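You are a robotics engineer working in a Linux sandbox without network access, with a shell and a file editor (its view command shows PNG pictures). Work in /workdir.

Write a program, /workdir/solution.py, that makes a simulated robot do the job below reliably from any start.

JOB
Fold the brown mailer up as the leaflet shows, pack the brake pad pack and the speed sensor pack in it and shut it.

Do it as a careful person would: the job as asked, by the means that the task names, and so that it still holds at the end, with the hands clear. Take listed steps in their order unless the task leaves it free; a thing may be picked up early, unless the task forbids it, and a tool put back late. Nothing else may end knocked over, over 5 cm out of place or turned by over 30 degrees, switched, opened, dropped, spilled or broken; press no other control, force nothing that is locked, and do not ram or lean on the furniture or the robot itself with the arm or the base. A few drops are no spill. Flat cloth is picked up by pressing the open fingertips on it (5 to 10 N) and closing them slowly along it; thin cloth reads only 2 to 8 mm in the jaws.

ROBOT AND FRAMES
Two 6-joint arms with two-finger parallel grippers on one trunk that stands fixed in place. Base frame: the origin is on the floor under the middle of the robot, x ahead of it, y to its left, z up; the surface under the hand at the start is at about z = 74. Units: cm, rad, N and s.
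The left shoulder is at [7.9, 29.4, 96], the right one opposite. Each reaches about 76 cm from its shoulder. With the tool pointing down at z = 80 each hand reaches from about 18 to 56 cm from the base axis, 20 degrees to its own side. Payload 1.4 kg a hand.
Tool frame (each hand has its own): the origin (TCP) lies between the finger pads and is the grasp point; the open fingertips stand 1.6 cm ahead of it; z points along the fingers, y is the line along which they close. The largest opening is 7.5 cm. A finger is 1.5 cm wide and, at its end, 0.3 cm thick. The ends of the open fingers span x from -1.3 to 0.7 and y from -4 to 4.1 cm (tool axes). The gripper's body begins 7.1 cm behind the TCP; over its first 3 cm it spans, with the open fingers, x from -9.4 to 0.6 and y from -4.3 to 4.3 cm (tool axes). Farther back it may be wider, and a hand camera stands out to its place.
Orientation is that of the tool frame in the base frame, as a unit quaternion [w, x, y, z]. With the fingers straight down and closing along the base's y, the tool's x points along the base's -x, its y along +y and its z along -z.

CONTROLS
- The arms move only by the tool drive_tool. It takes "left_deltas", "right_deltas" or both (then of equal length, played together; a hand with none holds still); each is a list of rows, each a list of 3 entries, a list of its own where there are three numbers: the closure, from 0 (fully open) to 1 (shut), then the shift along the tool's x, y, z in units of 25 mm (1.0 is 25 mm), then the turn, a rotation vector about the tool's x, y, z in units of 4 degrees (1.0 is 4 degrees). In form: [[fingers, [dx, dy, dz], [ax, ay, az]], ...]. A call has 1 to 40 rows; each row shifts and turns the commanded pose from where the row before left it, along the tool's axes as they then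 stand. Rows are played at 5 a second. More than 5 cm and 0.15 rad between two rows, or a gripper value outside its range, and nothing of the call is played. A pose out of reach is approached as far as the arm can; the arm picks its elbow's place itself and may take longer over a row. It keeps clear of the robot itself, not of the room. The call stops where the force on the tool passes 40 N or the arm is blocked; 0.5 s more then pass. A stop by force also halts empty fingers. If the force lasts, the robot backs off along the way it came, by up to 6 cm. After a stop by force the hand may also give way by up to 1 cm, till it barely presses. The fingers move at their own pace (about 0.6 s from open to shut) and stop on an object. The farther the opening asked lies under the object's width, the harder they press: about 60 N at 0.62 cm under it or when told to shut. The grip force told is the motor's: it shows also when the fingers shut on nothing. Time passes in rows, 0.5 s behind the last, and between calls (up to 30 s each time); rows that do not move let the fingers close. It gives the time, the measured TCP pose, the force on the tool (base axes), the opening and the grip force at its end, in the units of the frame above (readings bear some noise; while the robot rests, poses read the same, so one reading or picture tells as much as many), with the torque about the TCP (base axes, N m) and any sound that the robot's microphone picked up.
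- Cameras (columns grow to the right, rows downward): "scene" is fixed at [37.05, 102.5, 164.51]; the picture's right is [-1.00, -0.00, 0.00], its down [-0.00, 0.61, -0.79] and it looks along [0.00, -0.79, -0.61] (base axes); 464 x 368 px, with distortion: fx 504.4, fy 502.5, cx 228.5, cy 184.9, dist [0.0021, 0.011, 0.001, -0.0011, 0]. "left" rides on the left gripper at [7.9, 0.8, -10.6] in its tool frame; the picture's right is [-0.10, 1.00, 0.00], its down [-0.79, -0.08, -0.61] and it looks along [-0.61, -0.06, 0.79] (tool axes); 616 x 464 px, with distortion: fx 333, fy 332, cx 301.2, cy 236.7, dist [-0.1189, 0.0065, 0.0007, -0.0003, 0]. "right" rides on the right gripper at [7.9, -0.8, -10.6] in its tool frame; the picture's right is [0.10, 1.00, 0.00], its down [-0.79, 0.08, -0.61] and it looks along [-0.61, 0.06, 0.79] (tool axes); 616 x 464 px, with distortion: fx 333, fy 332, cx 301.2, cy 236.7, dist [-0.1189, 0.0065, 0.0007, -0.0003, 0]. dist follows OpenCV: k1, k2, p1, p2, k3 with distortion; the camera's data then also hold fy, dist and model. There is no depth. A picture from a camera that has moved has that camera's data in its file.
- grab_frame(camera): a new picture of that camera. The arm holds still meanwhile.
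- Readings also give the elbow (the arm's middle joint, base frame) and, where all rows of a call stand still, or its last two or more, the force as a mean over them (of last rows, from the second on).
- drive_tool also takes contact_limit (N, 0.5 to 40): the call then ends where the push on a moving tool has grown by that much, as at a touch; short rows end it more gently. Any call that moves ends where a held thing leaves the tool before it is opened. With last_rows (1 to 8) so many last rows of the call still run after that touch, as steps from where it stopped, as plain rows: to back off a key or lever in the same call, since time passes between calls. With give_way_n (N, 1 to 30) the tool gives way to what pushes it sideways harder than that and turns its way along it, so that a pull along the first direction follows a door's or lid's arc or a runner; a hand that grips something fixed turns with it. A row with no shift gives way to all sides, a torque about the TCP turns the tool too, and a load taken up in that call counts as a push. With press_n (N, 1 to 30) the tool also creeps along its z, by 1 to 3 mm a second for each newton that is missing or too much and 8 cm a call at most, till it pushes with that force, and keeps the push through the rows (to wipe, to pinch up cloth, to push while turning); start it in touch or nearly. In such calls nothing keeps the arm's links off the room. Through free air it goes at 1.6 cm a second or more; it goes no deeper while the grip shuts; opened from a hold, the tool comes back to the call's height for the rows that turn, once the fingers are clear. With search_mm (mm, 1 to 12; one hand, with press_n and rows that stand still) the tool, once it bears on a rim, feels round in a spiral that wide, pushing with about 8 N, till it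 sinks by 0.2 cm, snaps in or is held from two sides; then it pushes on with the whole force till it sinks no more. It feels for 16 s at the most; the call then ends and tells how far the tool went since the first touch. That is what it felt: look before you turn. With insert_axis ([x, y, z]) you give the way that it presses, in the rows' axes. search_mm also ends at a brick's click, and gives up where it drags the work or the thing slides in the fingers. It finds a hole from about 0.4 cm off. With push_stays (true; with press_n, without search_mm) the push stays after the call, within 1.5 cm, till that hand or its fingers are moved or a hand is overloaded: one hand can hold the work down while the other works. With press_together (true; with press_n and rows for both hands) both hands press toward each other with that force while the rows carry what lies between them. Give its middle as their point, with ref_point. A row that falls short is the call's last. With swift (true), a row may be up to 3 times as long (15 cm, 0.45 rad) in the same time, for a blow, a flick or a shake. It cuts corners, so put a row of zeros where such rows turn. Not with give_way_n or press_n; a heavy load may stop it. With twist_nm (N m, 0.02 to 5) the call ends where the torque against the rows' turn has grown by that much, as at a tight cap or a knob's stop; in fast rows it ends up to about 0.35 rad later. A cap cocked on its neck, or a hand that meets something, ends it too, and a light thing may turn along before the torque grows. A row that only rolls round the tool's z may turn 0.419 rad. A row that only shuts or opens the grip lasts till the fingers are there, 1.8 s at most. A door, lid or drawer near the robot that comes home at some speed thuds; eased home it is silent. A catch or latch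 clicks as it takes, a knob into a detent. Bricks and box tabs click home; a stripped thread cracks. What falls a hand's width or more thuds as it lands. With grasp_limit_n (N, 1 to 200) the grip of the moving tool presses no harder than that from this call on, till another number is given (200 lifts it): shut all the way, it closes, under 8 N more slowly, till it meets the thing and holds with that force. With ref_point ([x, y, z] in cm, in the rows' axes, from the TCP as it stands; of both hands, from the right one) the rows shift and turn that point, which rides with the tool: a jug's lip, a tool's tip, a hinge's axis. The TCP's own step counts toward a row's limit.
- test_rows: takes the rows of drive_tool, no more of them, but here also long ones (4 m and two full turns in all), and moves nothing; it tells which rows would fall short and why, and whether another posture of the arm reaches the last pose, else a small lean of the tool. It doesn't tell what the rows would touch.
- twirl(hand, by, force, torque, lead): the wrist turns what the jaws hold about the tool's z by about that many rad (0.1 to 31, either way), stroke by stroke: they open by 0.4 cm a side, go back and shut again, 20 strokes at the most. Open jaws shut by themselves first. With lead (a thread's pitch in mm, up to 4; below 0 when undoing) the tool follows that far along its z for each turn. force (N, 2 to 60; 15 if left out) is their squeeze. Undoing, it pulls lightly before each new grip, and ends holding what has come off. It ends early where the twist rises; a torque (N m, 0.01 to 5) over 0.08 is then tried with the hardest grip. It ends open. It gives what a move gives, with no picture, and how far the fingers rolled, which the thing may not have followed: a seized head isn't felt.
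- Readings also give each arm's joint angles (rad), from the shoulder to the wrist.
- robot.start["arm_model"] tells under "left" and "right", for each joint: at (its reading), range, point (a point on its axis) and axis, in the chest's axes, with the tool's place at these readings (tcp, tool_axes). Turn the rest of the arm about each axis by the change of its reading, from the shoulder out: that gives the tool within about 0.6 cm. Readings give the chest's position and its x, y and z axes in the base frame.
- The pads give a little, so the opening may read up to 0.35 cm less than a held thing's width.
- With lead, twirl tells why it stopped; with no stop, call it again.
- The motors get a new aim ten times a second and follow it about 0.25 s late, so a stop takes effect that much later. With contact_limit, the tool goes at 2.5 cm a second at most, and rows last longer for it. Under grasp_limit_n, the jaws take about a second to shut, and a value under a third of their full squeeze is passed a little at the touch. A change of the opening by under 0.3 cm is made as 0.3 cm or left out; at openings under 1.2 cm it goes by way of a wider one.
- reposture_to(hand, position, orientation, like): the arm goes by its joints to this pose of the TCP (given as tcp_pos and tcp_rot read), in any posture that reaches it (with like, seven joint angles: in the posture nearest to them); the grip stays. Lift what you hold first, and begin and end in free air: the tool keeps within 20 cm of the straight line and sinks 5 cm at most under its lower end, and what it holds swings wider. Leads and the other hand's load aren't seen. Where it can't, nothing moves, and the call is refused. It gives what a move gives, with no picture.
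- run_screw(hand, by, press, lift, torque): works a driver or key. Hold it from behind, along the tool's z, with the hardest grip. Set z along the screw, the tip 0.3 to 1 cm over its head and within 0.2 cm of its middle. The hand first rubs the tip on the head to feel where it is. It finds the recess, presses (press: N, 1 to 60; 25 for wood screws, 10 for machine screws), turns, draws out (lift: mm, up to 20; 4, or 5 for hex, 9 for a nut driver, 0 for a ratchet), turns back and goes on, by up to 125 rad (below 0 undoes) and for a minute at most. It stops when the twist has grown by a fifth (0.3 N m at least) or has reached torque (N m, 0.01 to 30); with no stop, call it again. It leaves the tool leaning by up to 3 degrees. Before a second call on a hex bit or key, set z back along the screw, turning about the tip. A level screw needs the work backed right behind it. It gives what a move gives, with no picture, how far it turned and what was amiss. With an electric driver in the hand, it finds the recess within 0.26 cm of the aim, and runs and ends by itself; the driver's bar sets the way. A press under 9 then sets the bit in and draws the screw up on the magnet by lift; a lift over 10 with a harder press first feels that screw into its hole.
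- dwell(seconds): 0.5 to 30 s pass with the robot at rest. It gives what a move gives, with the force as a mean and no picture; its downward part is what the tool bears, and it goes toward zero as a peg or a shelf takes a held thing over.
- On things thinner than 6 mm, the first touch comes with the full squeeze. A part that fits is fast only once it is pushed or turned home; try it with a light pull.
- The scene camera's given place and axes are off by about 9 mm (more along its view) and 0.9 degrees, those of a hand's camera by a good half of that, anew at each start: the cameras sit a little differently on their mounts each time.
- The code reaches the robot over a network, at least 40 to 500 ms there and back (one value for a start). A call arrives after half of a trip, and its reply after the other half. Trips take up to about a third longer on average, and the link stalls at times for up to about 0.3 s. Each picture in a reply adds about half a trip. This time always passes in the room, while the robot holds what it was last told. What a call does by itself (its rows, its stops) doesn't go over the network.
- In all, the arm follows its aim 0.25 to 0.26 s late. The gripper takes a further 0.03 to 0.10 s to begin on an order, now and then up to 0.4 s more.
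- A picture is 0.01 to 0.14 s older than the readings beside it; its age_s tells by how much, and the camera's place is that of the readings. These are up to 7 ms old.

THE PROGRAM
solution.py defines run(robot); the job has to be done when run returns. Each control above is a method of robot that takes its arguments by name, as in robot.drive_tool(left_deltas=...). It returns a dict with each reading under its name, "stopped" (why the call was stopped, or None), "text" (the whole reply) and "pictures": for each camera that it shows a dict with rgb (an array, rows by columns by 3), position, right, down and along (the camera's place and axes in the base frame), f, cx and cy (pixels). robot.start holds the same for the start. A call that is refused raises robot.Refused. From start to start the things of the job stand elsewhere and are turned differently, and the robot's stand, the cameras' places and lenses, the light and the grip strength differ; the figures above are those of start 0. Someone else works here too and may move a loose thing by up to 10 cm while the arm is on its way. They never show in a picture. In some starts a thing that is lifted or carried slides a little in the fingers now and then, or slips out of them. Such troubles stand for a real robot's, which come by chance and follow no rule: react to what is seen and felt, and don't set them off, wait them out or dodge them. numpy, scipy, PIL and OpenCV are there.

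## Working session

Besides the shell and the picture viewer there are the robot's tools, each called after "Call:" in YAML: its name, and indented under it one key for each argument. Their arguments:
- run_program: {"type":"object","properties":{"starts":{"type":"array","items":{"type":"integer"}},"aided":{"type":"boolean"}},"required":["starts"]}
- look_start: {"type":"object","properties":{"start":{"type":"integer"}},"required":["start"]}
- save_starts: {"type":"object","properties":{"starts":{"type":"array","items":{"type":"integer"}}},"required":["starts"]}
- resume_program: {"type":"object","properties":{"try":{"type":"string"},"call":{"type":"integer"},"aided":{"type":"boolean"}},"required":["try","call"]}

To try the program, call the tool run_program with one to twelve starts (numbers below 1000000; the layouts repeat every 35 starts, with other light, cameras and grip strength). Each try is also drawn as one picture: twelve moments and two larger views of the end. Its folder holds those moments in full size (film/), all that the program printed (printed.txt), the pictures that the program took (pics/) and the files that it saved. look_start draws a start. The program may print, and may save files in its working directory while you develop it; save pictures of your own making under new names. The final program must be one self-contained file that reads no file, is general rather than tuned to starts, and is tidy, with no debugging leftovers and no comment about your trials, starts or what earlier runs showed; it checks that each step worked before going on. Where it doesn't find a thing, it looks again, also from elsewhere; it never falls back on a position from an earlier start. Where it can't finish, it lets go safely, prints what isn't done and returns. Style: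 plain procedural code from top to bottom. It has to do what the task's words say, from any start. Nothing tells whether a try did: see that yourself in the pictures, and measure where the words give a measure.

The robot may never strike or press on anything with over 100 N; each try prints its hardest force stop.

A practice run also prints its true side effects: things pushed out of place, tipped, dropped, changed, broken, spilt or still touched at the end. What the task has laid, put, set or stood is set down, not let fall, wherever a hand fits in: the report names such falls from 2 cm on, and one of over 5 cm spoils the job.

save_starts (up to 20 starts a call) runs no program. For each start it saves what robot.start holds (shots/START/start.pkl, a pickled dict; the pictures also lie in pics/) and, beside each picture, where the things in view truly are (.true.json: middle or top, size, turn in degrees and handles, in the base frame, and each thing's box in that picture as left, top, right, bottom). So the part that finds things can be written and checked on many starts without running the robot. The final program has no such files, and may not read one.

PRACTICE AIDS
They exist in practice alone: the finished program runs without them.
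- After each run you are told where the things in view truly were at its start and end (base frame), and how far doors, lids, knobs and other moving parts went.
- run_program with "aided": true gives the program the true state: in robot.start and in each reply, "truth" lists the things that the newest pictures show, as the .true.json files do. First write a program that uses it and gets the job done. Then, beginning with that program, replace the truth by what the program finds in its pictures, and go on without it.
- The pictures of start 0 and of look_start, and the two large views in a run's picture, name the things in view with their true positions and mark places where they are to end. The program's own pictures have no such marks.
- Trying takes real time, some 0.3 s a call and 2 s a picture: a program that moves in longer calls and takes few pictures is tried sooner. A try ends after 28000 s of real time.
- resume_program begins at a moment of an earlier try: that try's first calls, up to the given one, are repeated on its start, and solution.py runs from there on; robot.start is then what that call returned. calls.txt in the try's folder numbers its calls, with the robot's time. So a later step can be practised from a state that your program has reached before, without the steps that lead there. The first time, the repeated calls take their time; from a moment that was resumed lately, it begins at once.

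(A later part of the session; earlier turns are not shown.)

Call:
run_program:
  starts: [223,208,72,73,74,75,77,79,80,81]
  aided: true

```text
start 223: the simulator could not run this start; take another

start 208: the program ran to its end; ended at 1033 s after 444 calls; force stops 1, the hardest at 40 N; side effects: none; picture: runs/171_start208/film.png
truly, at the start (base frame, cm): brown mailer middle [26.2, 26.5, 74.1], turned -27.0 degrees; brake pad pack middle [23.5, 59.7, 74.8], turned 145.0 degrees; brown mailer inside top [26.4, 26.9, 74.3], turned -27.0 degrees; speed sensor pack middle [51.4, 31.2, 74.8], turned 0.0 degrees; brown mailer right front ear middle [32.6, 13.8, 74.1], turned to -0.0 degrees (shut 90.0, open 0.0); brown mailer back wall middle [30.1, 34.2, 74.1], turned to -0.0 degrees (shut 90.0, open 0.0); brown mailer left outer wall middle [15.2, 32.1, 74.1], turned to -0.0 degrees (shut 90.0, open 0.0); brown mailer left back ear middle [19.7, 39.2, 74.1], turned to 0.0 degrees (shut 90.0, open 0.0); brown mailer front wall middle [22.3, 18.9, 74.1], turned to 0.0 degrees (shut 90.0, open 0.0); brown mailer lid middle [33.8, 41.7, 74.1], turned to -0.0 degrees (shut 90.0, open 0.0); brown mailer left front ear middle [12.1, 24.2, 74.1], turned to -0.0 degrees (shut 90.0, open 0.0); brown mailer right back ear middle [40.2, 28.8, 74.1], turned to 0.0 degrees (shut 90.0, open 0.0); brown mailer right outer wall middle [37.1, 21.0, 74.1], turned to -0.0 degrees (shut 90.0, open 0.0); brown mailer left lid wing middle [24.7, 46.4, 74.1], turned to 0.0 degrees (shut 90.0, open 0.0); brown mailer right wall top middle [40.0, 19.5, 74.1], turned to 0.0 degrees (shut 90.0, open 0.0); brown mailer left inner wall middle [9.5,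 35.0, 74.1], turned to 0.0 degrees (shut 90.0, open 0.0)
truly, at the end (base frame, cm): brown mailer middle [41.7, 20.6, 74.1], turned -108.0 degrees; brake pad pack middle [23.5, 59.7, 74.8], turned 145.0 degrees; brown mailer inside top [42.1, 20.4, 74.3], turned -108.0 degrees; speed sensor pack middle [9.5, 62.6, 74.8], turned 82.0 degrees; brown mailer left inner wall middle [46.8, 36.1, 80.2], turned to 1.2 degrees (shut 90.0, open 0.0); brown mailer left wall top middle [46.1, 33.9, 78.1], turned to 2.7 degrees (shut 90.0, open 0.0); brown mailer left front ear middle [41.3, 30.0, 77.1], turned to 94.2 degrees (shut 90.0, open 0.0); brown mailer left outer wall middle [45.3, 31.6, 76.0], turned to 39.4 degrees (shut 90.0, open 0.0); brown mailer left back ear middle [49.4, 27.7, 77.8], turned to 85.6 degrees (shut 90.0, open 0.0); brown mailer left lid wing middle [56.3, 26.7, 83.6], turned to 0.5 degrees (shut 90.0, open 0.0); brown mailer front wall middle [36.2, 22.4, 77.0], turned to 86.7 degrees (shut 90.0, open 0.0); brown mailer lid middle [53.0, 16.9, 83.6], turned to -0.5 degrees (shut 90.0, open 0.0); brown mailer tuck flap middle [57.3, 15.5, 90.2], turned to 0.1 degrees (shut 90.0, open 0.0); brown mailer back wall middle [48.6, 18.3, 76.6], turned to 56.6 degrees (shut 90.0, open 0.0); brown mailer right front ear middle [35.8, 13.3, 77.1], turned to 96.2 degrees (shut 90.0, open 0.0); leaflet middle [51.6, 61.9, 87.3], turned -52.0 degrees
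truly, parts that move: brown mailer right front ear turns from 90 (shut) to 0 (open) degrees: -0 at the start, -26 to 172 on the way, 96.2 at the end; brown mailer back wall turns from 90 (shut) to 0 (open) degrees: -0 at the start, -0.1 to 135.3 on the way, 56.6 at the end; brown mailer left outer wall turns from 90 (shut) to 0 (open) degrees: -0 at the start, -1.4 to 80 on the way, 39.4 at the end; brown mailer left back ear turns from 90 (shut) to 0 (open) degrees: 0 at the start, 0 to 156 on the way, 85.6 at the end; brown mailer front wall turns from 90 (shut) to 0 (open) degrees: 0 at the start, -10.1 to 147.5 on the way, 86.7 at the end; brown mailer lid turns from 90 (shut) to 0 (open) degrees: -0 at the start, -0.5 to 1.3 on the way, -0.5 at the end; brown mailer left front ear turns from 90 (shut) to 0 (open) degrees: -0 at the start, -26 to 170.4 on the way, 94.2 at the end; brown mailer right back ear turns from 90 (shut) to 0 (open) degrees: 0 at the start, -0.3 to 172 on the way, 96 at the end
fold the back ear: the hands need more room for this
fold the front ear: the hands need more room for this
fold the back ear: the hands need more room for this
raise a side wall: the hands need more room for this
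lock a side wall: the hands need more room for this
lock a side wall: the hands need more room for this
lock a side wall: the hands need more room for this
lock a side wall: the hands need more room for this
lock a side wall: the hands need more room for this
lock a side wall: the hands need more room for this
GAVE UP could not lock a side wall

start 72: the program ran to its end; ended at 1638 s after 792 calls; force stops 1, the hardest at 40 N; side effects: none; picture: runs/171_start72/film.png
truly, at the start (base frame, cm): brown mailer middle [52.5, -7.0, 74.1], turned 73.0 degrees; brake pad pack middle [43.0, 28.3, 74.8], turned -77.0 degrees; brown mailer inside top [52.1, -6.9, 74.3], turned 73.0 degrees; speed sensor pack middle [32.5, -28.8, 74.8], turned -44.0 degrees; brown mailer left inner wall middle [46.9, -24.8, 74.1], turned to 0.0 degrees (shut 90.0, open 0.0); brown mailer left back ear middle [41.0, -15.5, 74.1], turned to 0.0 degrees (shut 90.0, open 0.0); brown mailer left wall top middle [47.8, -21.8, 74.1], turned to 0.0 degrees (shut 90.0, open 0.0); brown mailer left outer wall middle [48.8, -18.7, 74.1], turned to -0.0 degrees (shut 90.0, open 0.0); brown mailer left lid wing middle [33.1, -11.8, 74.1], turned to 0.0 degrees (shut 90.0, open 0.0); brown mailer tuck flap middle [28.6, 0.4, 74.1], turned to -0.0 degrees (shut 90.0, open 0.0); brown mailer left front ear middle [57.1, -20.5, 74.1], turned to -0.0 degrees (shut 90.0, open 0.0); brown mailer back wall middle [44.3, -4.5, 74.1], turned to -0.0 degrees (shut 90.0, open 0.0); brown mailer right lid wing middle [39.3, 7.9, 74.1], turned to 0.0 degrees (shut 90.0, open 0.0); brown mailer lid middle [36.3, -2.0, 74.1], turned to -0.0 degrees (shut 90.0, open 0.0); brown mailer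 front wall middle [60.6, -9.6, 74.1], turned to 0.0 degrees (shut 90.0, open 0.0); brown mailer right back ear middle [47.9, 6.4, 74.1], turned to 0.0 degrees (shut 90.0, open 0.0)
truly, at the end (base frame, cm): brown mailer right wall top middle [39.0, -9.3, 80.0], turned to 83.3 degrees (shut 90.0, open 0.0); brown mailer left wall top middle [38.9, 8.8, 80.0], turned to 85.7 degrees (shut 90.0, open 0.0); brown mailer right outer wall middle [39.0, -9.6, 77.1], turned to 89.6 degrees (shut 90.0, open 0.0); brown mailer left outer wall middle [38.9, 9.1, 77.1], turned to 89.5 degrees (shut 90.0, open 0.0); brown mailer right lid wing middle [39.0, -8.3, 77.7], turned to 94.1 degrees (shut 90.0, open 0.0); brown mailer right inner wall middle [39.0, -8.9, 77.2], turned to 95.9 degrees (shut 90.0, open 0.0); brown mailer left lid wing middle [38.9, 7.9, 77.7], turned to 92.2 degrees (shut 90.0, open 0.0); brown mailer left inner wall middle [38.9, 8.4, 77.2], turned to 93.6 degrees (shut 90.0, open 0.0); brown mailer lid middle [39.0, -0.3, 79.8], turned to 90.2 degrees (shut 90.0, open 0.0); brown mailer tuck flap middle [33.6, -0.3, 77.2], turned to 89.4 degrees (shut 90.0, open 0.0); brown mailer front wall middle [33.3, -0.3, 77.0], turned to 89.4 degrees (shut 90.0, open 0.0); brown mailer back wall middle [44.5, -0.2, 77.1], turned to 91.0 degrees (shut 90.0, open 0.0)
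truly, parts that move: brown mailer left inner wall turns from 90 (shut) to 0 (open) degrees: 0 at the start, 0 to 106 on the way, 93.6 at the end; brown mailer left back ear turns from 90 (shut) to 0 (open) degrees: 0 at the start, -0.1 to 154.7 on the way, 89.5 at the end; brown mailer left wall top turns from 90 (shut) to 0 (open) degrees: 0 at the start, 0 to 99.4 on the way, 85.7 at the end; brown mailer left outer wall turns from 90 (shut) to 0 (open) degrees: -0 at the start, -1.3 to 90.5 on the way, 89.5 at the end; brown mailer left lid wing turns from 90 (shut) to 0 (open) degrees: 0 at the start, 0 to 161.7 on the way, 92.2 at the end; brown mailer tuck flap turns from 90 (shut) to 0 (open) degrees: -0 at the start, -0.3 to 145.5 on the way, 89.4 at the end; brown mailer left front ear turns from 90 (shut) to 0 (open) degrees: -0 at the start, -17.2 to 168.1 on the way, 89.5 at the end; brown mailer back wall turns from 90 (shut) to 0 (open) degrees: -0 at the start, -0 to 135.9 on the way, 91 at the end
lock a side wall: the right hand was held up

start 73: the program ran to its end; ended at 1214 s after 642 calls; force stops 0; side effects: none; picture: runs/171_start73/film.png
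truly, at the start (base frame, cm): brown mailer middle [45.9, -7.3, 74.1], turned 99.0 degrees; brake pad pack middle [37.6, 42.4, 74.8], turned -130.0 degrees; brown mailer inside top [45.5, -7.4, 74.3], turned 99.0 degrees; speed sensor pack middle [32.6, -32.7, 74.8], turned -109.0 degrees; brown mailer right back ear middle [35.8, 2.7, 74.1], turned to 0.0 degrees (shut 90.0, open 0.0); brown mailer left back ear middle [39.4, -20.0, 74.1], turned to 0.0 degrees (shut 90.0, open 0.0); brown mailer right lid wing middle [27.5, 0.2, 74.1], turned to 0.0 degrees (shut 90.0, open 0.0); brown mailer left lid wing middle [30.7, -20.2, 74.1], turned to 0.0 degrees (shut 90.0, open 0.0); brown mailer right inner wall middle [43.0, 11.1, 74.1], turned to 0.0 degrees (shut 90.0, open 0.0); brown mailer right wall top middle [43.5, 8.0, 74.1], turned to 0.0 degrees (shut 90.0, open 0.0); brown mailer right outer wall middle [44.0, 4.8, 74.1], turned to -0.0 degrees (shut 90.0, open 0.0); brown mailer left outer wall middle [47.8, -19.4, 74.1], turned to -0.0 degrees (shut 90.0, open 0.0); brown mailer left wall top middle [48.3, -22.6, 74.1], turned to 0.0 degrees (shut 90.0, open 0.0); brown mailer left inner wall middle [48.9, -25.8, 74.1], turned to 0.0 degrees (shut 90.0, open 0.0); brown mailer back wall middle [37.4, -8.7, 74.1], turned to -0.0 degrees (shut 90.0, open 0.0); brown mailer lid middle [29.2, -10.0, 74.1], turned to -0.0 degrees (shut 90.0, open 0.0)
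truly, at the end (base frame, cm): brown mailer left wall top middle [40.4, 9.4, 80.0], turned to 83.1 degrees (shut 90.0, open 0.0); brown mailer right wall top middle [40.8, -8.6, 80.0], turned to 82.0 degrees (shut 90.0, open 0.0); brown mailer left outer wall middle [40.4, 9.8, 77.1], turned to 89.6 degrees (shut 90.0, open 0.0); brown mailer left lid wing middle [40.5, 8.6, 77.7], turned to 90.1 degrees (shut 90.0, open 0.0); brown mailer left inner wall middle [40.4, 9.0, 77.2], turned to 96.2 degrees (shut 90.0, open 0.0); brown mailer right outer wall middle [40.8, -8.9, 77.1], turned to 89.6 degrees (shut 90.0, open 0.0); brown mailer right lid wing middle [40.8, -7.7, 77.7], turned to 91.3 degrees (shut 90.0, open 0.0); brown mailer right inner wall middle [40.8, -8.2, 77.2], turned to 97.2 degrees (shut 90.0, open 0.0); brown mailer lid middle [40.7, 0.4, 79.8], turned to 90.3 degrees (shut 90.0, open 0.0); brown mailer tuck flap middle [35.2, 0.3, 77.2], turned to 89.3 degrees (shut 90.0, open 0.0); brown mailer front wall middle [34.9, 0.3, 77.0], turned to 89.4 degrees (shut 90.0, open 0.0); brown mailer back wall middle [46.2, 0.5, 77.1], turned to 91.0 degrees (shut 90.0, open 0.0)
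truly, parts that move: brown mailer right back ear turns from 90 (shut) to 0 (open) degrees: 0 at the start, -0.4 to 152.8 on the way, 89.5 at the end; brown mailer left back ear turns from 90 (shut) to 0 (open) degrees: 0 at the start, -0.1 to 158.8 on the way, 89.5 at the end; brown mailer right lid wing turns from 90 (shut) to 0 (open) degrees: 0 at the start, 0 to 161.7 on the way, 91.3 at the end; brown mailer left lid wing turns from 90 (shut) to 0 (open) degrees: 0 at the start, 0 to 160.6 on the way, 90.1 at the end; brown mailer right inner wall turns from 90 (shut) to 0 (open) degrees: 0 at the start, 0 to 107.3 on the way, 97.2 at the end; brown mailer right wall top turns from 90 (shut) to 0 (open) degrees: 0 at the start, 0 to 99.4 on the way, 82 at the end; brown mailer right outer wall turns from 90 (shut) to 0 (open) degrees: -0 at the start, -0.7 to 90.5 on the way, 89.6 at the end; brown mailer left outer wall turns from 90 (shut) to 0 (open) degrees: -0 at the start, -0.4 to 90.5 on the way, 89.6 at the end

start 74: the program ran to its end; ended at 2100 s after 908 calls; force stops 0; side effects: none; picture: runs/171_start74/film.png
truly, at the start (base frame, cm): brown mailer middle [45.1, -20.3, 74.1], turned 153.0 degrees; brake pad pack middle [61.9, -4.9, 74.8], turned -6.0 degrees; brown mailer inside top [45.0, -20.6, 74.3], turned 153.0 degrees; speed sensor pack middle [31.7, -59.2, 74.8], turned -96.0 degrees; brown mailer right lid wing middle [28.2, -30.8, 74.1], turned to 0.0 degrees (shut 90.0, open 0.0); brown mailer right back ear middle [31.1, -22.6, 74.1], turned to 0.0 degrees (shut 90.0, open 0.0); brown mailer lid middle [37.5, -35.4, 74.1], turned to -0.0 degrees (shut 90.0, open 0.0); brown mailer tuck flap middle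 [33.9, -42.5, 74.1], turned to -0.0 degrees (shut 90.0, open 0.0); brown mailer back wall middle [41.3, -27.9, 74.1], turned to -0.0 degrees (shut 90.0, open 0.0); brown mailer right wall top middle [31.3, -13.3, 74.1], turned to -0.0 degrees (shut 90.0, open 0.0); brown mailer right outer wall middle [34.2, -14.7, 74.1], turned to -0.0 degrees (shut 90.0, open 0.0); brown mailer right inner wall middle [28.5, -11.8, 74.1], turned to -0.0 degrees (shut 90.0, open 0.0); brown mailer left lid wing middle [46.7, -40.1, 74.1], turned to 0.0 degrees (shut 90.0, open 0.0); brown mailer left back ear middle [51.6, -33.0, 74.1], turned to 0.0 degrees (shut 90.0, open 0.0); brown mailer right front ear middle [38.7, -7.6, 74.1], turned to -0.0 degrees (shut 90.0, open 0.0); brown mailer front wall middle [49.0, -12.7, 74.1], turned to 0.0 degrees (shut 90.0, open 0.0)
truly, at the end (base frame, cm): brown mailer right wall top middle [43.7, -14.4, 80.0], turned to 81.2 degrees (shut 90.0, open 0.0); brown mailer right outer wall middle [43.7, -14.7, 77.1], turned to 89.6 degrees (shut 90.0, open 0.0); brown mailer right lid wing middle [43.8, -13.5, 77.6], turned to 92.4 degrees (shut 90.0, open 0.0); brown mailer right inner wall middle [43.7, -14.0, 77.2], turned to 98.0 degrees (shut 90.0, open 0.0); brown mailer left wall top middle [45.2, 3.6, 80.0], turned to 83.9 degrees (shut 90.0, open 0.0); brown mailer lid middle [44.5, -5.4, 79.7], turned to 91.2 degrees (shut 90.0, open 0.0); brown mailer left outer wall middle [45.2, 3.9, 77.1], turned to 89.5 degrees (shut 90.0, open 0.0); brown mailer left inner wall middle [45.2, 3.2, 77.2], turned to 95.3 degrees (shut 90.0, open 0.0); brown mailer left lid wing middle [45.2, 2.7, 77.6], turned to 92.5 degrees (shut 90.0, open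 0.0); brown mailer front wall middle [38.8, -4.9, 77.0], turned to 89.4 degrees (shut 90.0, open 0.0); brown mailer tuck flap middle [39.1, -4.9, 77.0], turned to 88.4 degrees (shut 90.0, open 0.0); brown mailer back wall middle [50.0, -5.9, 77.1], turned to 91.0 degrees (shut 90.0, open 0.0); leaflet middle [70.9, -52.5, 87.3], turned -142.0 degrees
truly, parts that move: brown mailer right lid wing turns from 90 (shut) to 0 (open) degrees: 0 at the start, 0 to 162.5 on the way, 92.4 at the end; brown mailer right back ear turns from 90 (shut) to 0 (open) degrees: 0 at the start, -0.1 to 157.5 on the way, 89.5 at the end; brown mailer lid turns from 90 (shut) to 0 (open) degrees: -0 at the start, -3.7 to 91.5 on the way, 91.2 at the end; brown mailer tuck flap turns from 90 (shut) to 0 (open) degrees: -0 at the start, -0.9 to 140.7 on the way, 88.4 at the end; brown mailer back wall turns from 90 (shut) to 0 (open) degrees: -0 at the start, -0 to 135.9 on the way, 91 at the end; brown mailer right wall top turns from 90 (shut) to 0 (open) degrees: -0 at the start, -0 to 99 on the way, 81.2 at the end; brown mailer right outer wall turns from 90 (shut) to 0 (open) degrees: -0 at the start, -1.3 to 90.6 on the way, 89.6 at the end; brown mailer right inner wall turns from 90 (shut) to 0 (open) degrees: -0 at the start, -0.1 to 110.8 on the way, 98 at the end
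turn the blank: the right hand was held up
lock a side wall: the mailer is not where it was
pack the speed sensor pack: the pack has slipped out

start 75: the program ran to its end; ended at 1417 s after 710 calls; force stops 0; side effects: none; picture: runs/171_start75/film.png
truly, at the start (base frame, cm): brown mailer middle [48.9, -6.0, 74.1], turned -7.0 degrees; brake pad pack middle [33.6, 19.2, 74.8], turned -171.0 degrees; brown mailer inside top [49.0, -5.6, 74.3], turned -7.0 degrees; speed sensor pack middle [41.5, -25.2, 74.8], turned 113.0 degrees; brown mailer left lid wing middle [40.6, 12.1, 74.1], turned to 0.0 degrees (shut 90.0, open 0.0); brown mailer left back ear middle [38.5, 3.7, 74.1], turned to 0.0 degrees (shut 90.0, open 0.0); brown mailer left inner wall middle [30.4, -3.9, 74.1], turned to 0.0 degrees (shut 90.0, open 0.0); brown mailer left wall top middle [33.5, -4.2, 74.1], turned to 0.0 degrees (shut 90.0, open 0.0); brown mailer left outer wall middle [36.7, -4.6, 74.1], turned to -0.0 degrees (shut 90.0, open 0.0); brown mailer lid middle [50.9, 10.8, 74.1], turned to -0.0 degrees (shut 90.0, open 0.0); brown mailer tuck flap middle [51.8, 18.8, 74.1], turned to -0.0 degrees (shut 90.0, open 0.0); brown mailer back wall middle [49.9, 2.5, 74.1], turned to -0.0 degrees (shut 90.0, open 0.0); brown mailer left front ear middle [36.5, -13.0, 74.1], turned to -0.0 degrees (shut 90.0, open 0.0); brown mailer right lid wing middle [61.1, 9.8, 74.1], turned to 0.0 degrees (shut 90.0, open 0.0); brown mailer front wall middle [47.9, -14.5, 74.1], turned to 0.0 degrees (shut 90.0, open 0.0); brown mailer right back ear middle [61.3, 1.1, 74.1], turned to 0.0 degrees (shut 90.0, open 0.0)
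truly, at the end (base frame, cm): brown mailer left wall top middle [41.9, 9.7, 80.0], turned to 81.1 degrees (shut 90.0, open 0.0); brown mailer right wall top middle [42.2, -8.3, 80.0], turned to 82.9 degrees (shut 90.0, open 0.0); brown mailer left outer wall middle [41.9, 10.1, 77.1], turned to 89.6 degrees (shut 90.0, open 0.0); brown mailer left inner wall middle [41.9, 9.3, 77.2], turned to 98.1 degrees (shut 90.0, open 0.0); brown mailer left lid wing middle [42.0, 8.8, 77.6], turned to 93.1 degrees (shut 90.0, open 0.0); brown mailer right outer wall middle [42.2, -8.7, 77.1], turned to 89.6 degrees (shut 90.0, open 0.0); brown mailer right lid wing middle [42.2, -7.5, 77.6], turned to 91.1 degrees (shut 90.0, open 0.0); brown mailer right inner wall middle [42.2, -7.9, 77.2], turned to 96.3 degrees (shut 90.0, open 0.0); brown mailer lid middle [42.1, 0.7, 79.8], turned to 90.9 degrees (shut 90.0, open 0.0); brown mailer tuck flap middle [36.7, 0.6, 77.0], turned to 88.7 degrees (shut 90.0, open 0.0); brown mailer front wall middle [36.4, 0.6, 77.0], turned to 89.4 degrees (shut 90.0, open 0.0); brown mailer back wall middle [47.7, 0.8, 77.1], turned to 91.0 degrees (shut 90.0, open 0.0)
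truly, parts that move: brown mailer left lid wing turns from 90 (shut) to 0 (open) degrees: 0 at the start, 0 to 164.2 on the way, 93.1 at the end; brown mailer left back ear turns from 90 (shut) to 0 (open) degrees: 0 at the start, -0.1 to 154.1 on the way, 89.5 at the end; brown mailer left inner wall turns from 90 (shut) to 0 (open) degrees: 0 at the start, 0 to 107.1 on the way, 98.1 at the end; brown mailer left wall top turns from 90 (shut) to 0 (open) degrees: 0 at the start, 0 to 98.3 on the way, 81.1 at the end; brown mailer left outer wall turns from 90 (shut) to 0 (open) degrees: -0 at the start, -1.7 to 90.5 on the way, 89.6 at the end; brown mailer lid turns from 90 (shut) to 0 (open) degrees: -0 at the start, -3.3 to 91.5 on the way, 90.9 at the end; brown mailer tuck flap turns from 90 (shut) to 0 (open) degrees: -0 at the start, -0 to 137.2 on the way, 88.7 at the end; brown mailer back wall turns from 90 (shut) to 0 (open) degrees: -0 at the start, -0.1 to 136.3 on the way, 91 at the end

start 77: the program ran to its end; ended at 1388 s after 717 calls; force stops 0; side effects: none; picture: runs/171_start77/film.png
truly, at the start (base frame, cm): brown mailer middle [30.7, -22.2, 74.1], turned -129.0 degrees; brake pad pack middle [58.4, -17.5, 74.8], turned -28.0 degrees; brown mailer inside top [31.0, -22.4, 74.3], turned -129.0 degrees; speed sensor pack middle [24.6, -50.2, 74.8], turned -131.0 degrees; brown mailer left front ear middle [31.3, -7.9, 74.1], turned to -0.0 degrees (shut 90.0, open 0.0); brown mailer right back ear middle [30.1, -36.4, 74.1], turned to 0.0 degrees (shut 90.0, open 0.0); brown mailer left wall top middle [40.3, -10.1, 74.1], turned to 0.0 degrees (shut 90.0, open 0.0); brown mailer left outer wall middle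 [38.3, -12.6, 74.1], turned to -0.0 degrees (shut 90.0, open 0.0); brown mailer left inner wall middle [42.3, -7.6, 74.1], turned to 0.0 degrees (shut 90.0, open 0.0); brown mailer right lid wing middle [37.5, -40.9, 74.1], turned to 0.0 degrees (shut 90.0, open 0.0); brown mailer right outer wall middle [23.0, -31.7, 74.1], turned to -0.0 degrees (shut 90.0, open 0.0); brown mailer front wall middle [24.0, -16.8, 74.1], turned to 0.0 degrees (shut 90.0, open 0.0); brown mailer right wall top middle [21.0, -34.3, 74.1], turned to 0.0 degrees (shut 90.0, open 0.0); brown mailer back wall middle [37.4, -27.5, 74.1], turned to -0.0 degrees (shut 90.0, open 0.0); brown mailer right inner wall middle [19.0, -36.7, 74.1], turned to 0.0 degrees (shut 90.0, open 0.0); brown mailer lid middle [43.9, -32.8, 74.1], turned to -0.0 degrees (shut 90.0, open 0.0)
truly, at the end (base frame, cm): brown mailer right wall top middle [39.6, -15.5, 80.0], turned to 82.2 degrees (shut 90.0, open 0.0); brown mailer right lid wing middle [39.7, -14.7, 77.7], turned to 90.6 degrees (shut 90.0, open 0.0); brown mailer right outer wall middle [39.6, -15.9, 77.1], turned to 89.6 degrees (shut 90.0, open 0.0); brown mailer right inner wall middle [39.6, -15.2, 77.2], turned to 97.0 degrees (shut 90.0, open 0.0); brown mailer left wall top middle [41.4, 2.4, 80.0], turned to 81.5 degrees (shut 90.0, open 0.0); brown mailer lid middle [40.5, -6.6, 79.9], turned to 90.0 degrees (shut 90.0, open 0.0); brown mailer left outer wall middle [41.4, 2.7, 77.1], turned to 89.6 degrees (shut 90.0, open 0.0); brown mailer left lid wing middle [41.3, 1.5, 77.7], turned to 92.5 degrees (shut 90.0, open 0.0); brown mailer left inner wall middle [41.3, 2.0, 77.2], turned to 97.7 degrees (shut 90.0, open 0.0); brown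 mailer back wall middle [46.0, -7.1, 77.1], turned to 91.0 degrees (shut 90.0, open 0.0); brown mailer tuck flap middle [35.1, -6.0, 77.2], turned to 89.6 degrees (shut 90.0, open 0.0); brown mailer front wall middle [34.8, -6.0, 77.0], turned to 89.4 degrees (shut 90.0, open 0.0); leaflet middle [67.4, -43.6, 87.3], turned -120.0 degrees
truly, parts that move: brown mailer left front ear turns from 90 (shut) to 0 (open) degrees: -0 at the start, -20.5 to 164.7 on the way, 89.5 at the end; brown mailer right back ear turns from 90 (shut) to 0 (open) degrees: 0 at the start, -0.1 to 154.3 on the way, 89.5 at the end; brown mailer left wall top turns from 90 (shut) to 0 (open) degrees: 0 at the start, 0 to 99.5 on the way, 81.5 at the end; brown mailer left outer wall turns from 90 (shut) to 0 (open) degrees: -0 at the start, -1.1 to 90.4 on the way, 89.6 at the end; brown mailer left inner wall turns from 90 (shut) to 0 (open) degrees: 0 at the start, 0 to 98.4 on the way, 97.7 at the end; brown mailer right lid wing turns from 90 (shut) to 0 (open) degrees: 0 at the start, 0 to 160.4 on the way, 90.6 at the end; brown mailer right outer wall turns from 90 (shut) to 0 (open) degrees: -0 at the start, -1.5 to 90.6 on the way, 89.6 at the end; brown mailer front wall turns from 90 (shut) to 0 (open) degrees: 0 at the start, -8.4 to 145.5 on the way, 89.4 at the end
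pack the brake pad pack: the fingers did not close on the pack

start 79: the program ran to its end; ended at 1300 s after 677 calls; force stops 0; side effects: none; picture: runs/171_start79/film.png
truly, at the start (base frame, cm): brown mailer middle [40.2, 9.8, 74.1], turned 155.0 degrees; brake pad pack middle [37.3, 33.0, 74.8], turned 123.0 degrees; brown mailer inside top [40.0, 9.4, 74.3], turned 155.0 degrees; speed sensor pack middle [52.8, -28.7, 74.8], turned 91.0 degrees; brown mailer lid middle [33.0, -5.5, 74.1], turned to -0.0 degrees (shut 90.0, open 0.0); brown mailer tuck flap middle [29.6, -12.8, 74.1], turned to -0.0 degrees (shut 90.0, open 0.0); brown mailer left lid wing middle [42.3, -10.0, 74.1], turned to 0.0 degrees (shut 90.0, open 0.0); brown mailer right lid wing middle [23.6, -1.2, 74.1], turned to 0.0 degrees (shut 90.0, open 0.0); brown mailer back wall middle [36.6, 2.0, 74.1], turned to -0.0 degrees (shut 90.0, open 0.0); brown mailer left back ear middle [47.0, -2.7, 74.1], turned to 0.0 degrees (shut 90.0, open 0.0); brown mailer right back ear middle [26.2, 7.1, 74.1], turned to 0.0 degrees (shut 90.0, open 0.0); brown mailer left outer wall middle [51.3, 4.6, 74.1], turned to -0.0 degrees (shut 90.0, open 0.0); brown mailer right outer wall middle [29.1, 15.0, 74.1], turned to -0.0 degrees (shut 90.0, open 0.0); folded riding shorts middle [38.8, 79.0, 76.4], turned -89.0 degrees; brown mailer left wall top middle [54.2, 3.2, 74.1], turned to 0.0 degrees (shut 90.0, open 0.0); folded riding shorts middle [38.1, 79.3, 74.8], turned -91.0 degrees
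truly, at the end (base frame, cm): brown mailer right wall top middle [42.5, -10.6, 80.0], turned to 81.6 degrees (shut 90.0, open 0.0); brown mailer left wall top middle [42.8, 7.5, 80.0], turned to 80.6 degrees (shut 90.0, open 0.0); brown mailer right outer wall middle [42.5, -10.9, 77.1], turned to 89.6 degrees (shut 90.0, open 0.0); brown mailer right lid wing middle [42.6, -9.6, 77.6], turned to 92.2 degrees (shut 90.0, open 0.0); brown mailer right inner wall middle [42.5, -10.2, 77.2], turned to 97.6 degrees (shut 90.0, open 0.0); brown mailer left outer wall middle [42.8, 7.8, 77.1], turned to 89.6 degrees (shut 90.0, open 0.0); brown mailer left inner wall middle [42.8, 7.1, 77.2], turned to 98.6 degrees (shut 90.0, open 0.0); brown mailer left lid wing middle [42.8, 6.7, 77.6], turned to 90.4 degrees (shut 90.0, open 0.0); brown mailer lid middle [42.7, -1.5, 79.8], turned to 91.1 degrees (shut 90.0, open 0.0); brown mailer tuck flap middle [37.3, -1.4, 77.0], turned to 88.5 degrees (shut 90.0, open 0.0); brown mailer front wall middle [37.0, -1.4, 77.0], turned to 89.4 degrees (shut 90.0, open 0.0); brown mailer back wall middle [48.3, -1.6, 77.1], turned to 90.9 degrees (shut 90.0, open 0.0)
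truly, parts that move: brown mailer lid turns from 90 (shut) to 0 (open) degrees: -0 at the start, -3.2 to 91.5 on the way, 91.1 at the end; brown mailer tuck flap turns from 90 (shut) to 0 (open) degrees: -0 at the start, -0 to 132.6 on the way, 88.5 at the end; brown mailer left lid wing turns from 90 (shut) to 0 (open) degrees: 0 at the start, 0 to 159.9 on the way, 90.4 at the end; brown mailer right lid wing turns from 90 (shut) to 0 (open) degrees: 0 at the start, 0 to 162.7 on the way, 92.2 at the end; brown mailer back wall turns from 90 (shut) to 0 (open) degrees: -0 at the start, -0 to 135.4 on the way, 90.9 at the end; brown mailer left back ear turns from 90 (shut) to 0 (open) degrees: 0 at the start, -0.4 to 158.8 on the way, 89.5 at the end; brown mailer right back ear turns from 90 (shut) to 0 (open) degrees: 0 at the start, -0.1 to 150.8 on the way, 89.5 at the end; brown mailer left outer wall turns from 90 (shut) to 0 (open) degrees: -0 at the start, -1.2 to 90.5 on the way, 89.6 at the end

start 80: the program ran to its end; ended at 1601 s after 802 calls; force stops 1, the hardest at 40 N; side effects: none; picture: runs/171_start80/film.png
truly, at the start (base frame, cm): brown mailer middle [35.9, -4.0, 74.1], turned -82.0 degrees; brake pad pack middle [31.2, 25.1, 74.8], turned 37.0 degrees; brown mailer inside top [36.3, -4.0, 74.3], turned -82.0 degrees; speed sensor pack middle [54.0, -39.9, 74.8], turned -1.0 degrees; brown mailer left wall top middle [33.6, 11.3, 74.1], turned to 0.0 degrees (shut 90.0, open 0.0); brown mailer left outer wall middle [34.1, 8.1, 74.1], turned to -0.0 degrees (shut 90.0, open 0.0); brown mailer left inner wall middle [33.1, 14.4, 74.1], turned to 0.0 degrees (shut 90.0, open 0.0); brown mailer left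 front ear middle [25.9, 6.1, 74.1], turned to -0.0 degrees (shut 90.0, open 0.0); brown mailer left back ear middle [42.5, 8.6, 74.1], turned to 0.0 degrees (shut 90.0, open 0.0); brown mailer front wall middle [27.4, -5.3, 74.1], turned to 0.0 degrees (shut 90.0, open 0.0); brown mailer back wall middle [44.4, -2.8, 74.1], turned to -0.0 degrees (shut 90.0, open 0.0); brown mailer left lid wing middle [51.2, 8.7, 74.1], turned to 0.0 degrees (shut 90.0, open 0.0); brown mailer lid middle [52.6, -1.5, 74.1], turned to -0.0 degrees (shut 90.0, open 0.0); brown mailer right front ear middle [29.2, -16.6, 74.1], turned to -0.0 degrees (shut 90.0, open 0.0); brown mailer right outer wall middle [37.7, -16.1, 74.1], turned to -0.0 degrees (shut 90.0, open 0.0); brown mailer right back ear middle [45.9, -14.2, 74.1], turned to 0.0 degrees (shut 90.0, open 0.0)
truly, at the end (base frame, cm): brown mailer right wall top middle [39.6, -9.1, 80.0], turned to 80.6 degrees (shut 90.0, open 0.0); brown mailer left wall top middle [38.8, 8.9, 80.0], turned to 81.1 degrees (shut 90.0, open 0.0); brown mailer right outer wall middle [39.6, -9.4, 77.1], turned to 89.6 degrees (shut 90.0, open 0.0); brown mailer left outer wall middle [38.8, 9.3, 77.1], turned to 89.6 degrees (shut 90.0, open 0.0); brown mailer right inner wall middle [39.6, -8.7, 77.2], turned to 98.6 degrees (shut 90.0, open 0.0); brown mailer left inner wall middle [38.8, 8.6, 77.2], turned to 98.1 degrees (shut 90.0, open 0.0); brown mailer right lid wing middle [39.6, -8.1, 77.7], turned to 94.2 degrees (shut 90.0, open 0.0); brown mailer left lid wing middle [38.8, 8.0, 77.7], turned to 93.5 degrees (shut 90.0, open 0.0); brown mailer lid middle [39.2, -0.1, 79.8], turned to 90.7 degrees (shut 90.0, open 0.0);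 brown mailer tuck flap middle [33.8, -0.3, 77.1], turned to 88.9 degrees (shut 90.0, open 0.0); brown mailer front wall middle [33.5, -0.3, 77.0], turned to 89.4 degrees (shut 90.0, open 0.0); brown mailer back wall middle [44.8, 0.2, 77.1], turned to 91.0 degrees (shut 90.0, open 0.0)
truly, parts that move: brown mailer left wall top turns from 90 (shut) to 0 (open) degrees: 0 at the start, -1.3 to 99.6 on the way, 81.1 at the end; brown mailer left outer wall turns from 90 (shut) to 0 (open) degrees: -0 at the start, -1.9 to 90.5 on the way, 89.6 at the end; brown mailer left inner wall turns from 90 (shut) to 0 (open) degrees: 0 at the start, -1.3 to 98.9 on the way, 98.1 at the end; brown mailer left front ear turns from 90 (shut) to 0 (open) degrees: -0 at the start, -10.9 to 166.4 on the way, 89.5 at the end; brown mailer left back ear turns from 90 (shut) to 0 (open) degrees: 0 at the start, -0.1 to 154.9 on the way, 89.5 at the end; brown mailer front wall turns from 90 (shut) to 0 (open) degrees: 0 at the start, -9.5 to 141.5 on the way, 89.4 at the end; brown mailer back wall turns from 90 (shut) to 0 (open) degrees: -0 at the start, -0 to 135.2 on the way, 91 at the end; brown mailer left lid wing turns from 90 (shut) to 0 (open) degrees: 0 at the start, -0.1 to 164.9 on the way, 93.5 at the end
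pack the brake pad pack: the pack has slipped out
pack the brake pad pack: the pack has moved
pack the brake pad pack: the pack has slipped out

start 81: the program ran to its end; ended at 1563 s after 749 calls; force stops 1, the hardest at 40 N; side effects: none; picture: runs/171_start81/film.png
truly, at the start (base frame, cm): brown mailer middle [42.0, -9.7, 74.1], turned -89.0 degrees; brake pad pack middle [57.9, 17.4, 74.8], turned 6.0 degrees; brown mailer inside top [42.4, -9.7, 74.3], turned -89.0 degrees; speed sensor pack middle [52.7, -36.0, 74.8], turned 84.0 degrees; folded riding shorts middle [43.8, 74.0, 76.4], turned -89.0 degrees; brown mailer right inner wall middle [42.2, -28.3, 74.1], turned to 0.0 degrees (shut 90.0, open 0.0); folded riding shorts middle [43.1, 74.3, 74.8], turned -91.0 degrees; brown mailer right front ear middle [33.7, -21.2, 74.1], turned to -0.0 degrees (shut 90.0, open 0.0); brown mailer right wall top middle [42.2, -25.2, 74.1], turned to 0.0 degrees (shut 90.0, open 0.0); brown mailer right outer wall middle [42.2, -21.9, 74.1], turned to -0.0 degrees (shut 90.0, open 0.0); brown mailer left inner wall middle [41.8, 9.0, 74.1], turned to 0.0 degrees (shut 90.0, open 0.0)
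truly, at the end (base frame, cm): brown mailer right wall top middle [37.2, -8.8, 80.0], turned to 81.0 degrees (shut 90.0, open 0.0); brown mailer left wall top middle [36.7, 9.2, 80.0], turned to 81.6 degrees (shut 90.0, open 0.0); brown mailer right outer wall middle [37.2, -9.1, 77.1], turned to 89.6 degrees (shut 90.0, open 0.0); brown mailer left outer wall middle [36.7, 9.6, 77.1], turned to 89.6 degrees (shut 90.0, open 0.0); brown mailer right inner wall middle [37.2, -8.4, 77.2], turned to 98.2 degrees (shut 90.0, open 0.0); brown mailer right lid wing middle [37.2, -7.9, 77.6], turned to 92.5 degrees (shut 90.0, open 0.0); brown mailer left lid wing middle [36.7, 8.3, 77.6], turned to 92.0 degrees (shut 90.0, open 0.0); brown mailer left inner wall middle [36.7, 8.8, 77.2], turned to 97.6 degrees (shut 90.0, open 0.0); brown mailer lid middle [37.0, 0.2, 79.8], turned to 90.9 degrees (shut 90.0, open 0.0); brown mailer back wall middle [42.5, 0.4, 77.1], turned to 91.0 degrees (shut 90.0, open 0.0); brown mailer tuck flap middle [31.6, 0.1, 77.0], turned to 89.3 degrees (shut 90.0, open 0.0); brown mailer front wall middle [31.3, 0.1, 77.0], turned to 89.4 degrees (shut 90.0, open 0.0)
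truly, parts that move: brown mailer right inner wall turns from 90 (shut) to 0 (open) degrees: 0 at the start, 0 to 111 on the way, 98.2 at the end; brown mailer right front ear turns from 90 (shut) to 0 (open) degrees: -0 at the start, -15 to 168 on the way, 89.5 at the end; brown mailer right wall top turns from 90 (shut) to 0 (open) degrees: 0 at the start, -1.3 to 99.4 on the way, 81 at the end; brown mailer right outer wall turns from 90 (shut) to 0 (open) degrees: -0 at the start, -1.4 to 90.5 on the way, 89.6 at the end; brown mailer left inner wall turns from 90 (shut) to 0 (open) degrees: 0 at the start, 0 to 109.3 on the way, 97.6 at the end; brown mailer left wall top turns from 90 (shut) to 0 (open) degrees: 0 at the start, 0 to 99.6 on the way, 81.6 at the end; brown mailer left outer wall turns from 90 (shut) to 0 (open) degrees: -0 at the start, -0.7 to 90.5 on the way, 89.6 at the end; brown mailer left front ear turns from 90 (shut) to 0 (open) degrees: -0 at the start, -15 to 164.7 on the way, 89.5 at the end
```

```bash
cd /workdir && grep -v " obs\|plan \|pack " runs/171_start208/log.txt | cut -c1-170 | tail -42; sed -n '/^def homes_round/,/^def choose/p' src/e_plan.py; sed -n '/^def flap_stop/,$p' src/k_fold.py
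```

```text
t565 MARK bring the box home call 260
t602 MARK fold the back ear call 275
t611 home [  47.5   18.  -116. ] 0.6171787192404059
t611 ! fold the front ear: the hands need more room for this
t611 MARK fold the front ear call 280
t668 MARK bring the box home call 299
t709 MARK fold the front ear call 314
t725 home [ 44.  14. -72.] 0.4517114140377645
t725 ! fold the back ear: the hands need more room for this
t725 MARK fold the back ear call 320
t786 MARK bring the box home call 335
t822 MARK fold the back ear call 351
t841 MARK fold the front ear call 357
t841 DONE fold_ears front=92 back=51 fe+=97 be+=98 fe-=93 be-=85
t841 MARK fold_ears call 357
t869 MARK raise a side wall call 371
t878 home [  42.   20. -109.] 0.5238987351330685
t878 ! raise a side wall: the hands need more room for this
t878 MARK raise a side wall call 376
t915 MARK bring the box home call 396
t976 MARK raise a side wall call 425
t992 home [  44.   20. -109.] 0.6095702869145643
t992 ! lock a side wall: the hands need more room for this
t992 MARK lock a side wall call 431
t992 home [  44.   20. -109.] 0.5383509216849807
t992 ! lock a side wall: the hands need more room for this
t992 MARK lock a side wall call 433
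t992 home [  44.   20. -109.] 0.5606463368643326
t992 ! lock a side wall: the hands need more room for this
t992 MARK lock a side wall call 435
t992 home [  44.   20. -109.] 0.4957926012974049
t992 ! lock a side wall: the hands need more room for this
t992 MARK lock a side wall call 437
t992 home [  44.   20. -109.] 0.5459311687853368
t992 ! lock a side wall: the hands need more room for this
t992 MARK lock a side wall call 439
t992 home [  44.   20. -109.] 0.5208257293851433
t992 ! lock a side wall: the hands need more room for this
t992 MARK lock a side wall call 441
t992 GAVE UP could not lock a side wall
t992 ! GAVE UP could not lock a side wall
t1032   TRUE end [  41.7   20.6 -108.1] front=87 back=57 fe+=96 be+?=100 outer+?=45 top+?=5 fe-=94 be-=86 outer-=39 top-=3
def homes_round(steps, reach):
    """Poses on a grid about the box's home, the nearest first, that are on the table and off other things."""
    shifts = steps * (np.array(list(np.ndindex(*[2 * n + 1 for n in reach]))) - reach)
    margin = min(8, S["inside"][cell(S["home"])])
    return [home for home in S["home"] + shifts[np.argsort(np.linalg.norm(shifts * [1.2, 1, 0.3], axis=1))]
            if 32 < home[0] < 51 and S["inside"][cell(home)] >= margin and gap_to_things(corners_of(home, S["folds"])).min() > 1.5]


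def choose(way, options, other_way=None, other_options=None, hands=HANDS):
def flap_stop(side, x, z, tilt, opening, angles, push=(0, 0), **more):
    """A stop, by its outer fingertip, of a hand that leans out over a side flap and closes across it."""
    R, names = turn("y", tilt * side), [name + MARK[side] for name in ("outer", "top", "inner")]
    folds = dict(zip(names, angles))
    for ear in ("front ear" + MARK[side], "back ear" + MARK[side]):
        folds[ear] = max(S["folds"][ear], angles[0])
        if angles[0] > 80:
            names.append(ear)
    return stop([x * side, 0, z] - R[:, 0] * side * opening / 2, R, opening, [push[0] * side, 0, push[1]], folds=folds, grip=names, **more)


def raise_side(side):
    """The box is lifted for a finger to get under a side flap, which it then swings up."""
    def wedge(x, z, angle, force=0.0, **more):
        a = np.radians(angle)
        return flap_stop(side, x, z, 52, 0, (angle, 0, 0), push=(-force * np.sin(a), force * np.cos(a)), **more)

    under = [wedge(26, 4, 0), wedge(23, 1.2, 0), wedge(18.8, 1.2, 0, exact=0.3)]
    swing = [wedge(*at, step=1) for at in ((17, 3.2, 35, 2), (14.5, 4, 52, 3), (12, 4.4, 66, 4))]
    swing += [wedge(10.2, 4.6, 83, 5, step=1, pause=2), wedge(12, 4.4, 66), wedge(15, 4, 52), wedge(23, 5, 50)]
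    plan = while_held(under + swing, straddles([1, 0, 0], range(-40, 41, 10)), side)
    follow(plan, under[:2])
    go(S["hold"], [hold_stop(down=0), hold_stop(down=0, box=np.r_[S["box"], 4.5])])
    go(plan, under[2:])
    go(S["hold"], [hold_stop(down=0, exact=0.15), hold_stop()])
    go(plan, swing)
    S["folds"]["outer" + MARK[side]] = 45


def on_ear(side, back, out=0.0, down=0.0, **more):
    name = "back ear" + MARK[side]
    return riding(name, [side * (11.2 + out), 7.9 + out, MID], {"back": back}, force=[0, 0, -down, 0, -0.035 * side * down, 0],
                  grip=(name,), sway=0.03, **more)


def on_wall(side, out=0.0, down=0.0, **more):
    names = [name + MARK[side] for name in ("outer", "top", "inner", "front ear", "back ear")]
    return stop([8.98 * side, -0.5 * out, 3 + out], force=[0, 0, -down, 0, -0.02 * side * down, 0], grip=names, sway=0.03, **more)


def rolled(side):
    return S["folds"]["top" + MARK[side]] + S["folds"]["inner" + MARK[side]] > 165 and S["folds"]["outer" + MARK[side]] > 83


def squeezing(side, z, opening, down=0.0):
    return flap_stop(side, 9.4, z, 0, opening, (90, 85, 95), push=(-1.5, -down), step=0.3, pause=0.4, near=3.0)


def leading(side, angle, opening, push=0.0):
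    """The inner fingertip stays on one spot of a side flap while it swings up."""
    a, tilt = np.radians(angle), np.radians(58)
    x, z = 9.45 + 9.8 * np.cos(a) + opening * np.cos(tilt), 9.8 * np.sin(a) - opening * np.sin(tilt)
    folds = [max(angle + 8, S["folds"]["outer" + MARK[side]])] + [S["folds"][name + MARK[side]] for name in ("top", "inner")]
    return flap_stop(side, x, z, 58, opening, folds, push=(-push, 0), step=0.8)


def seat_tabs(plan, side):
    """The rolled wall is stroked downward under a light pinch, until its tabs click into their slots."""
    for gap, first in ((1.0, 1.0), (0.92, 0.5), (0.9, 0.9), (1.0, 0.5), (0.85, 0.85), (0.95, 0.95)):
        for way in ([(3.0, first, 0)], [(0.9, gap, 4)], [(0.9, gap, 8)], [(1.1, gap, 0), (1.1, 1.4, 0), (3.0, 1.4, 0)]):
            if not S["clicks"]:
                go(plan, [squeezing(side, *at) for at in way])
    let_go(plan["hand"], 3.0)


def astride_wall():
    return shifted(straddles([1, 0, 0], range(-45, 46, 5), 40), [(0, y, 0, (0.5 - y) / 15) for y in (0.5, 0, -1)])


def steady_across(side, way, options):
    """Plans a way at one side wall while the other hand holds the box by the far side, and has it take that hold."""
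    back = S["folds"]["back"]
    if rolled(-side):
        reach = [on_wall(-side, 6, opening=4), on_wall(-side, opening=4, exact=0.15), on_wall(-side, rows=4, pause=0.2)]
        held, choices = [on_wall(-side, down=14)] * 2, astride_wall()
    else:
        reach = [on_ear(-side, back, 5.5, opening=3), on_ear(-side, back, opening=3, exact=0.15), on_ear(-side, back, rows=4, pause=0.2)]
        held = [on_ear(-side, angle, down=down) for angle, down in ((back, 6), (max(back, 79), 12), (87, 12))]
        choices = shifted(grips([0, -1], [side * p for p in range(25, 61, 5)], side * 30), [(0, 0, 0, 0)])
    plan = choose([dict(s, folds=dict(s["folds"], back=max(back, 88))) for s in way], options, held[-1:] * len(way) + reach, choices)
    follow(plan["other"], reach + held[:-1])
    S["folds"].update(held[-2].get("folds", {}))
    return plan, held[-1:]


def roll_side(side):
    """One finger pushes the outer wall upright while the other takes the inner wall over its top and down."""
    release()
    flap = [name + MARK[side] for name in ("outer", "top", "inner")]
    if rolled(side):
        lead = [flap_stop(side, 11.1, z, 0, 4.5, (90, 85, 95), exact=exact) for z, exact in ((9, 0), (7, 0.2))]
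        roll = [flap_stop(side, 11.1, 3.0, 0, 4.5, (90, 85, 95), step=1, near=2.0)]
    else:
        first = leading(side, S["folds"][flap[0]] - 17, 2.0)
        lead = [dict(first, tip=first["tip"] + np.array([3 * side, 0, 1]) * (1.2 if any(map(hemmed_in, HANDS)) else 2)), first]
        lead += [leading(side, *at) for at in ((45, 4, 0.5), (60, 5.5, 1), (75, 6.6, 1.5), (88, 7.2, 2)) if at[0] > S["folds"][flap[0]] - 10]
        roll = [flap_stop(side, x, z, tilt, w, angles, push=(-f, -d), step=0.8, exact=0.3, mend=2.0, near=3.0) for x, z, tilt, w, angles, f, d in (
            (11.3, 3.3, 58, 7, (90, 20, 12), 1, 0), (9.7, 3.0, 57, 6.5, (90, 35, 20), 1.5, 0.5), (9.6, 3.0, 45, 5.8, (90, 60, 20), 2, 1),
            (9.6, 3.0, 32, 5.1, (90, 85, 20), 2.5, 1), (9.55, 2.8, 16, 4.3, (90, 95, 35), 2.5, 1), (9.5, 2.3, 2, 3.3, (90, 95, 55), 2.5, 1))]
    plan, upright = steady_across(side, lead + roll + [squeezing(side, 1.5, 1.7, 12)], astride_wall())
    follow(plan, lead)
    go(plan["other"], upright)
    go(plan, roll)
    S["clicks"] = 0
    go(plan, [squeezing(side, z, w, down) for z, w, down in ((2.4, 2.5, 0), (2.7, 1.9, -2), (3.0, 1.4, -3))])
    seat_tabs(plan, side)
    let_go(plan["other"]["hand"], 3.5)
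    S["folds"].update(zip(flap, (90, 82, 98) if S["clicks"] else (55, 50, 40)), back=87)
```

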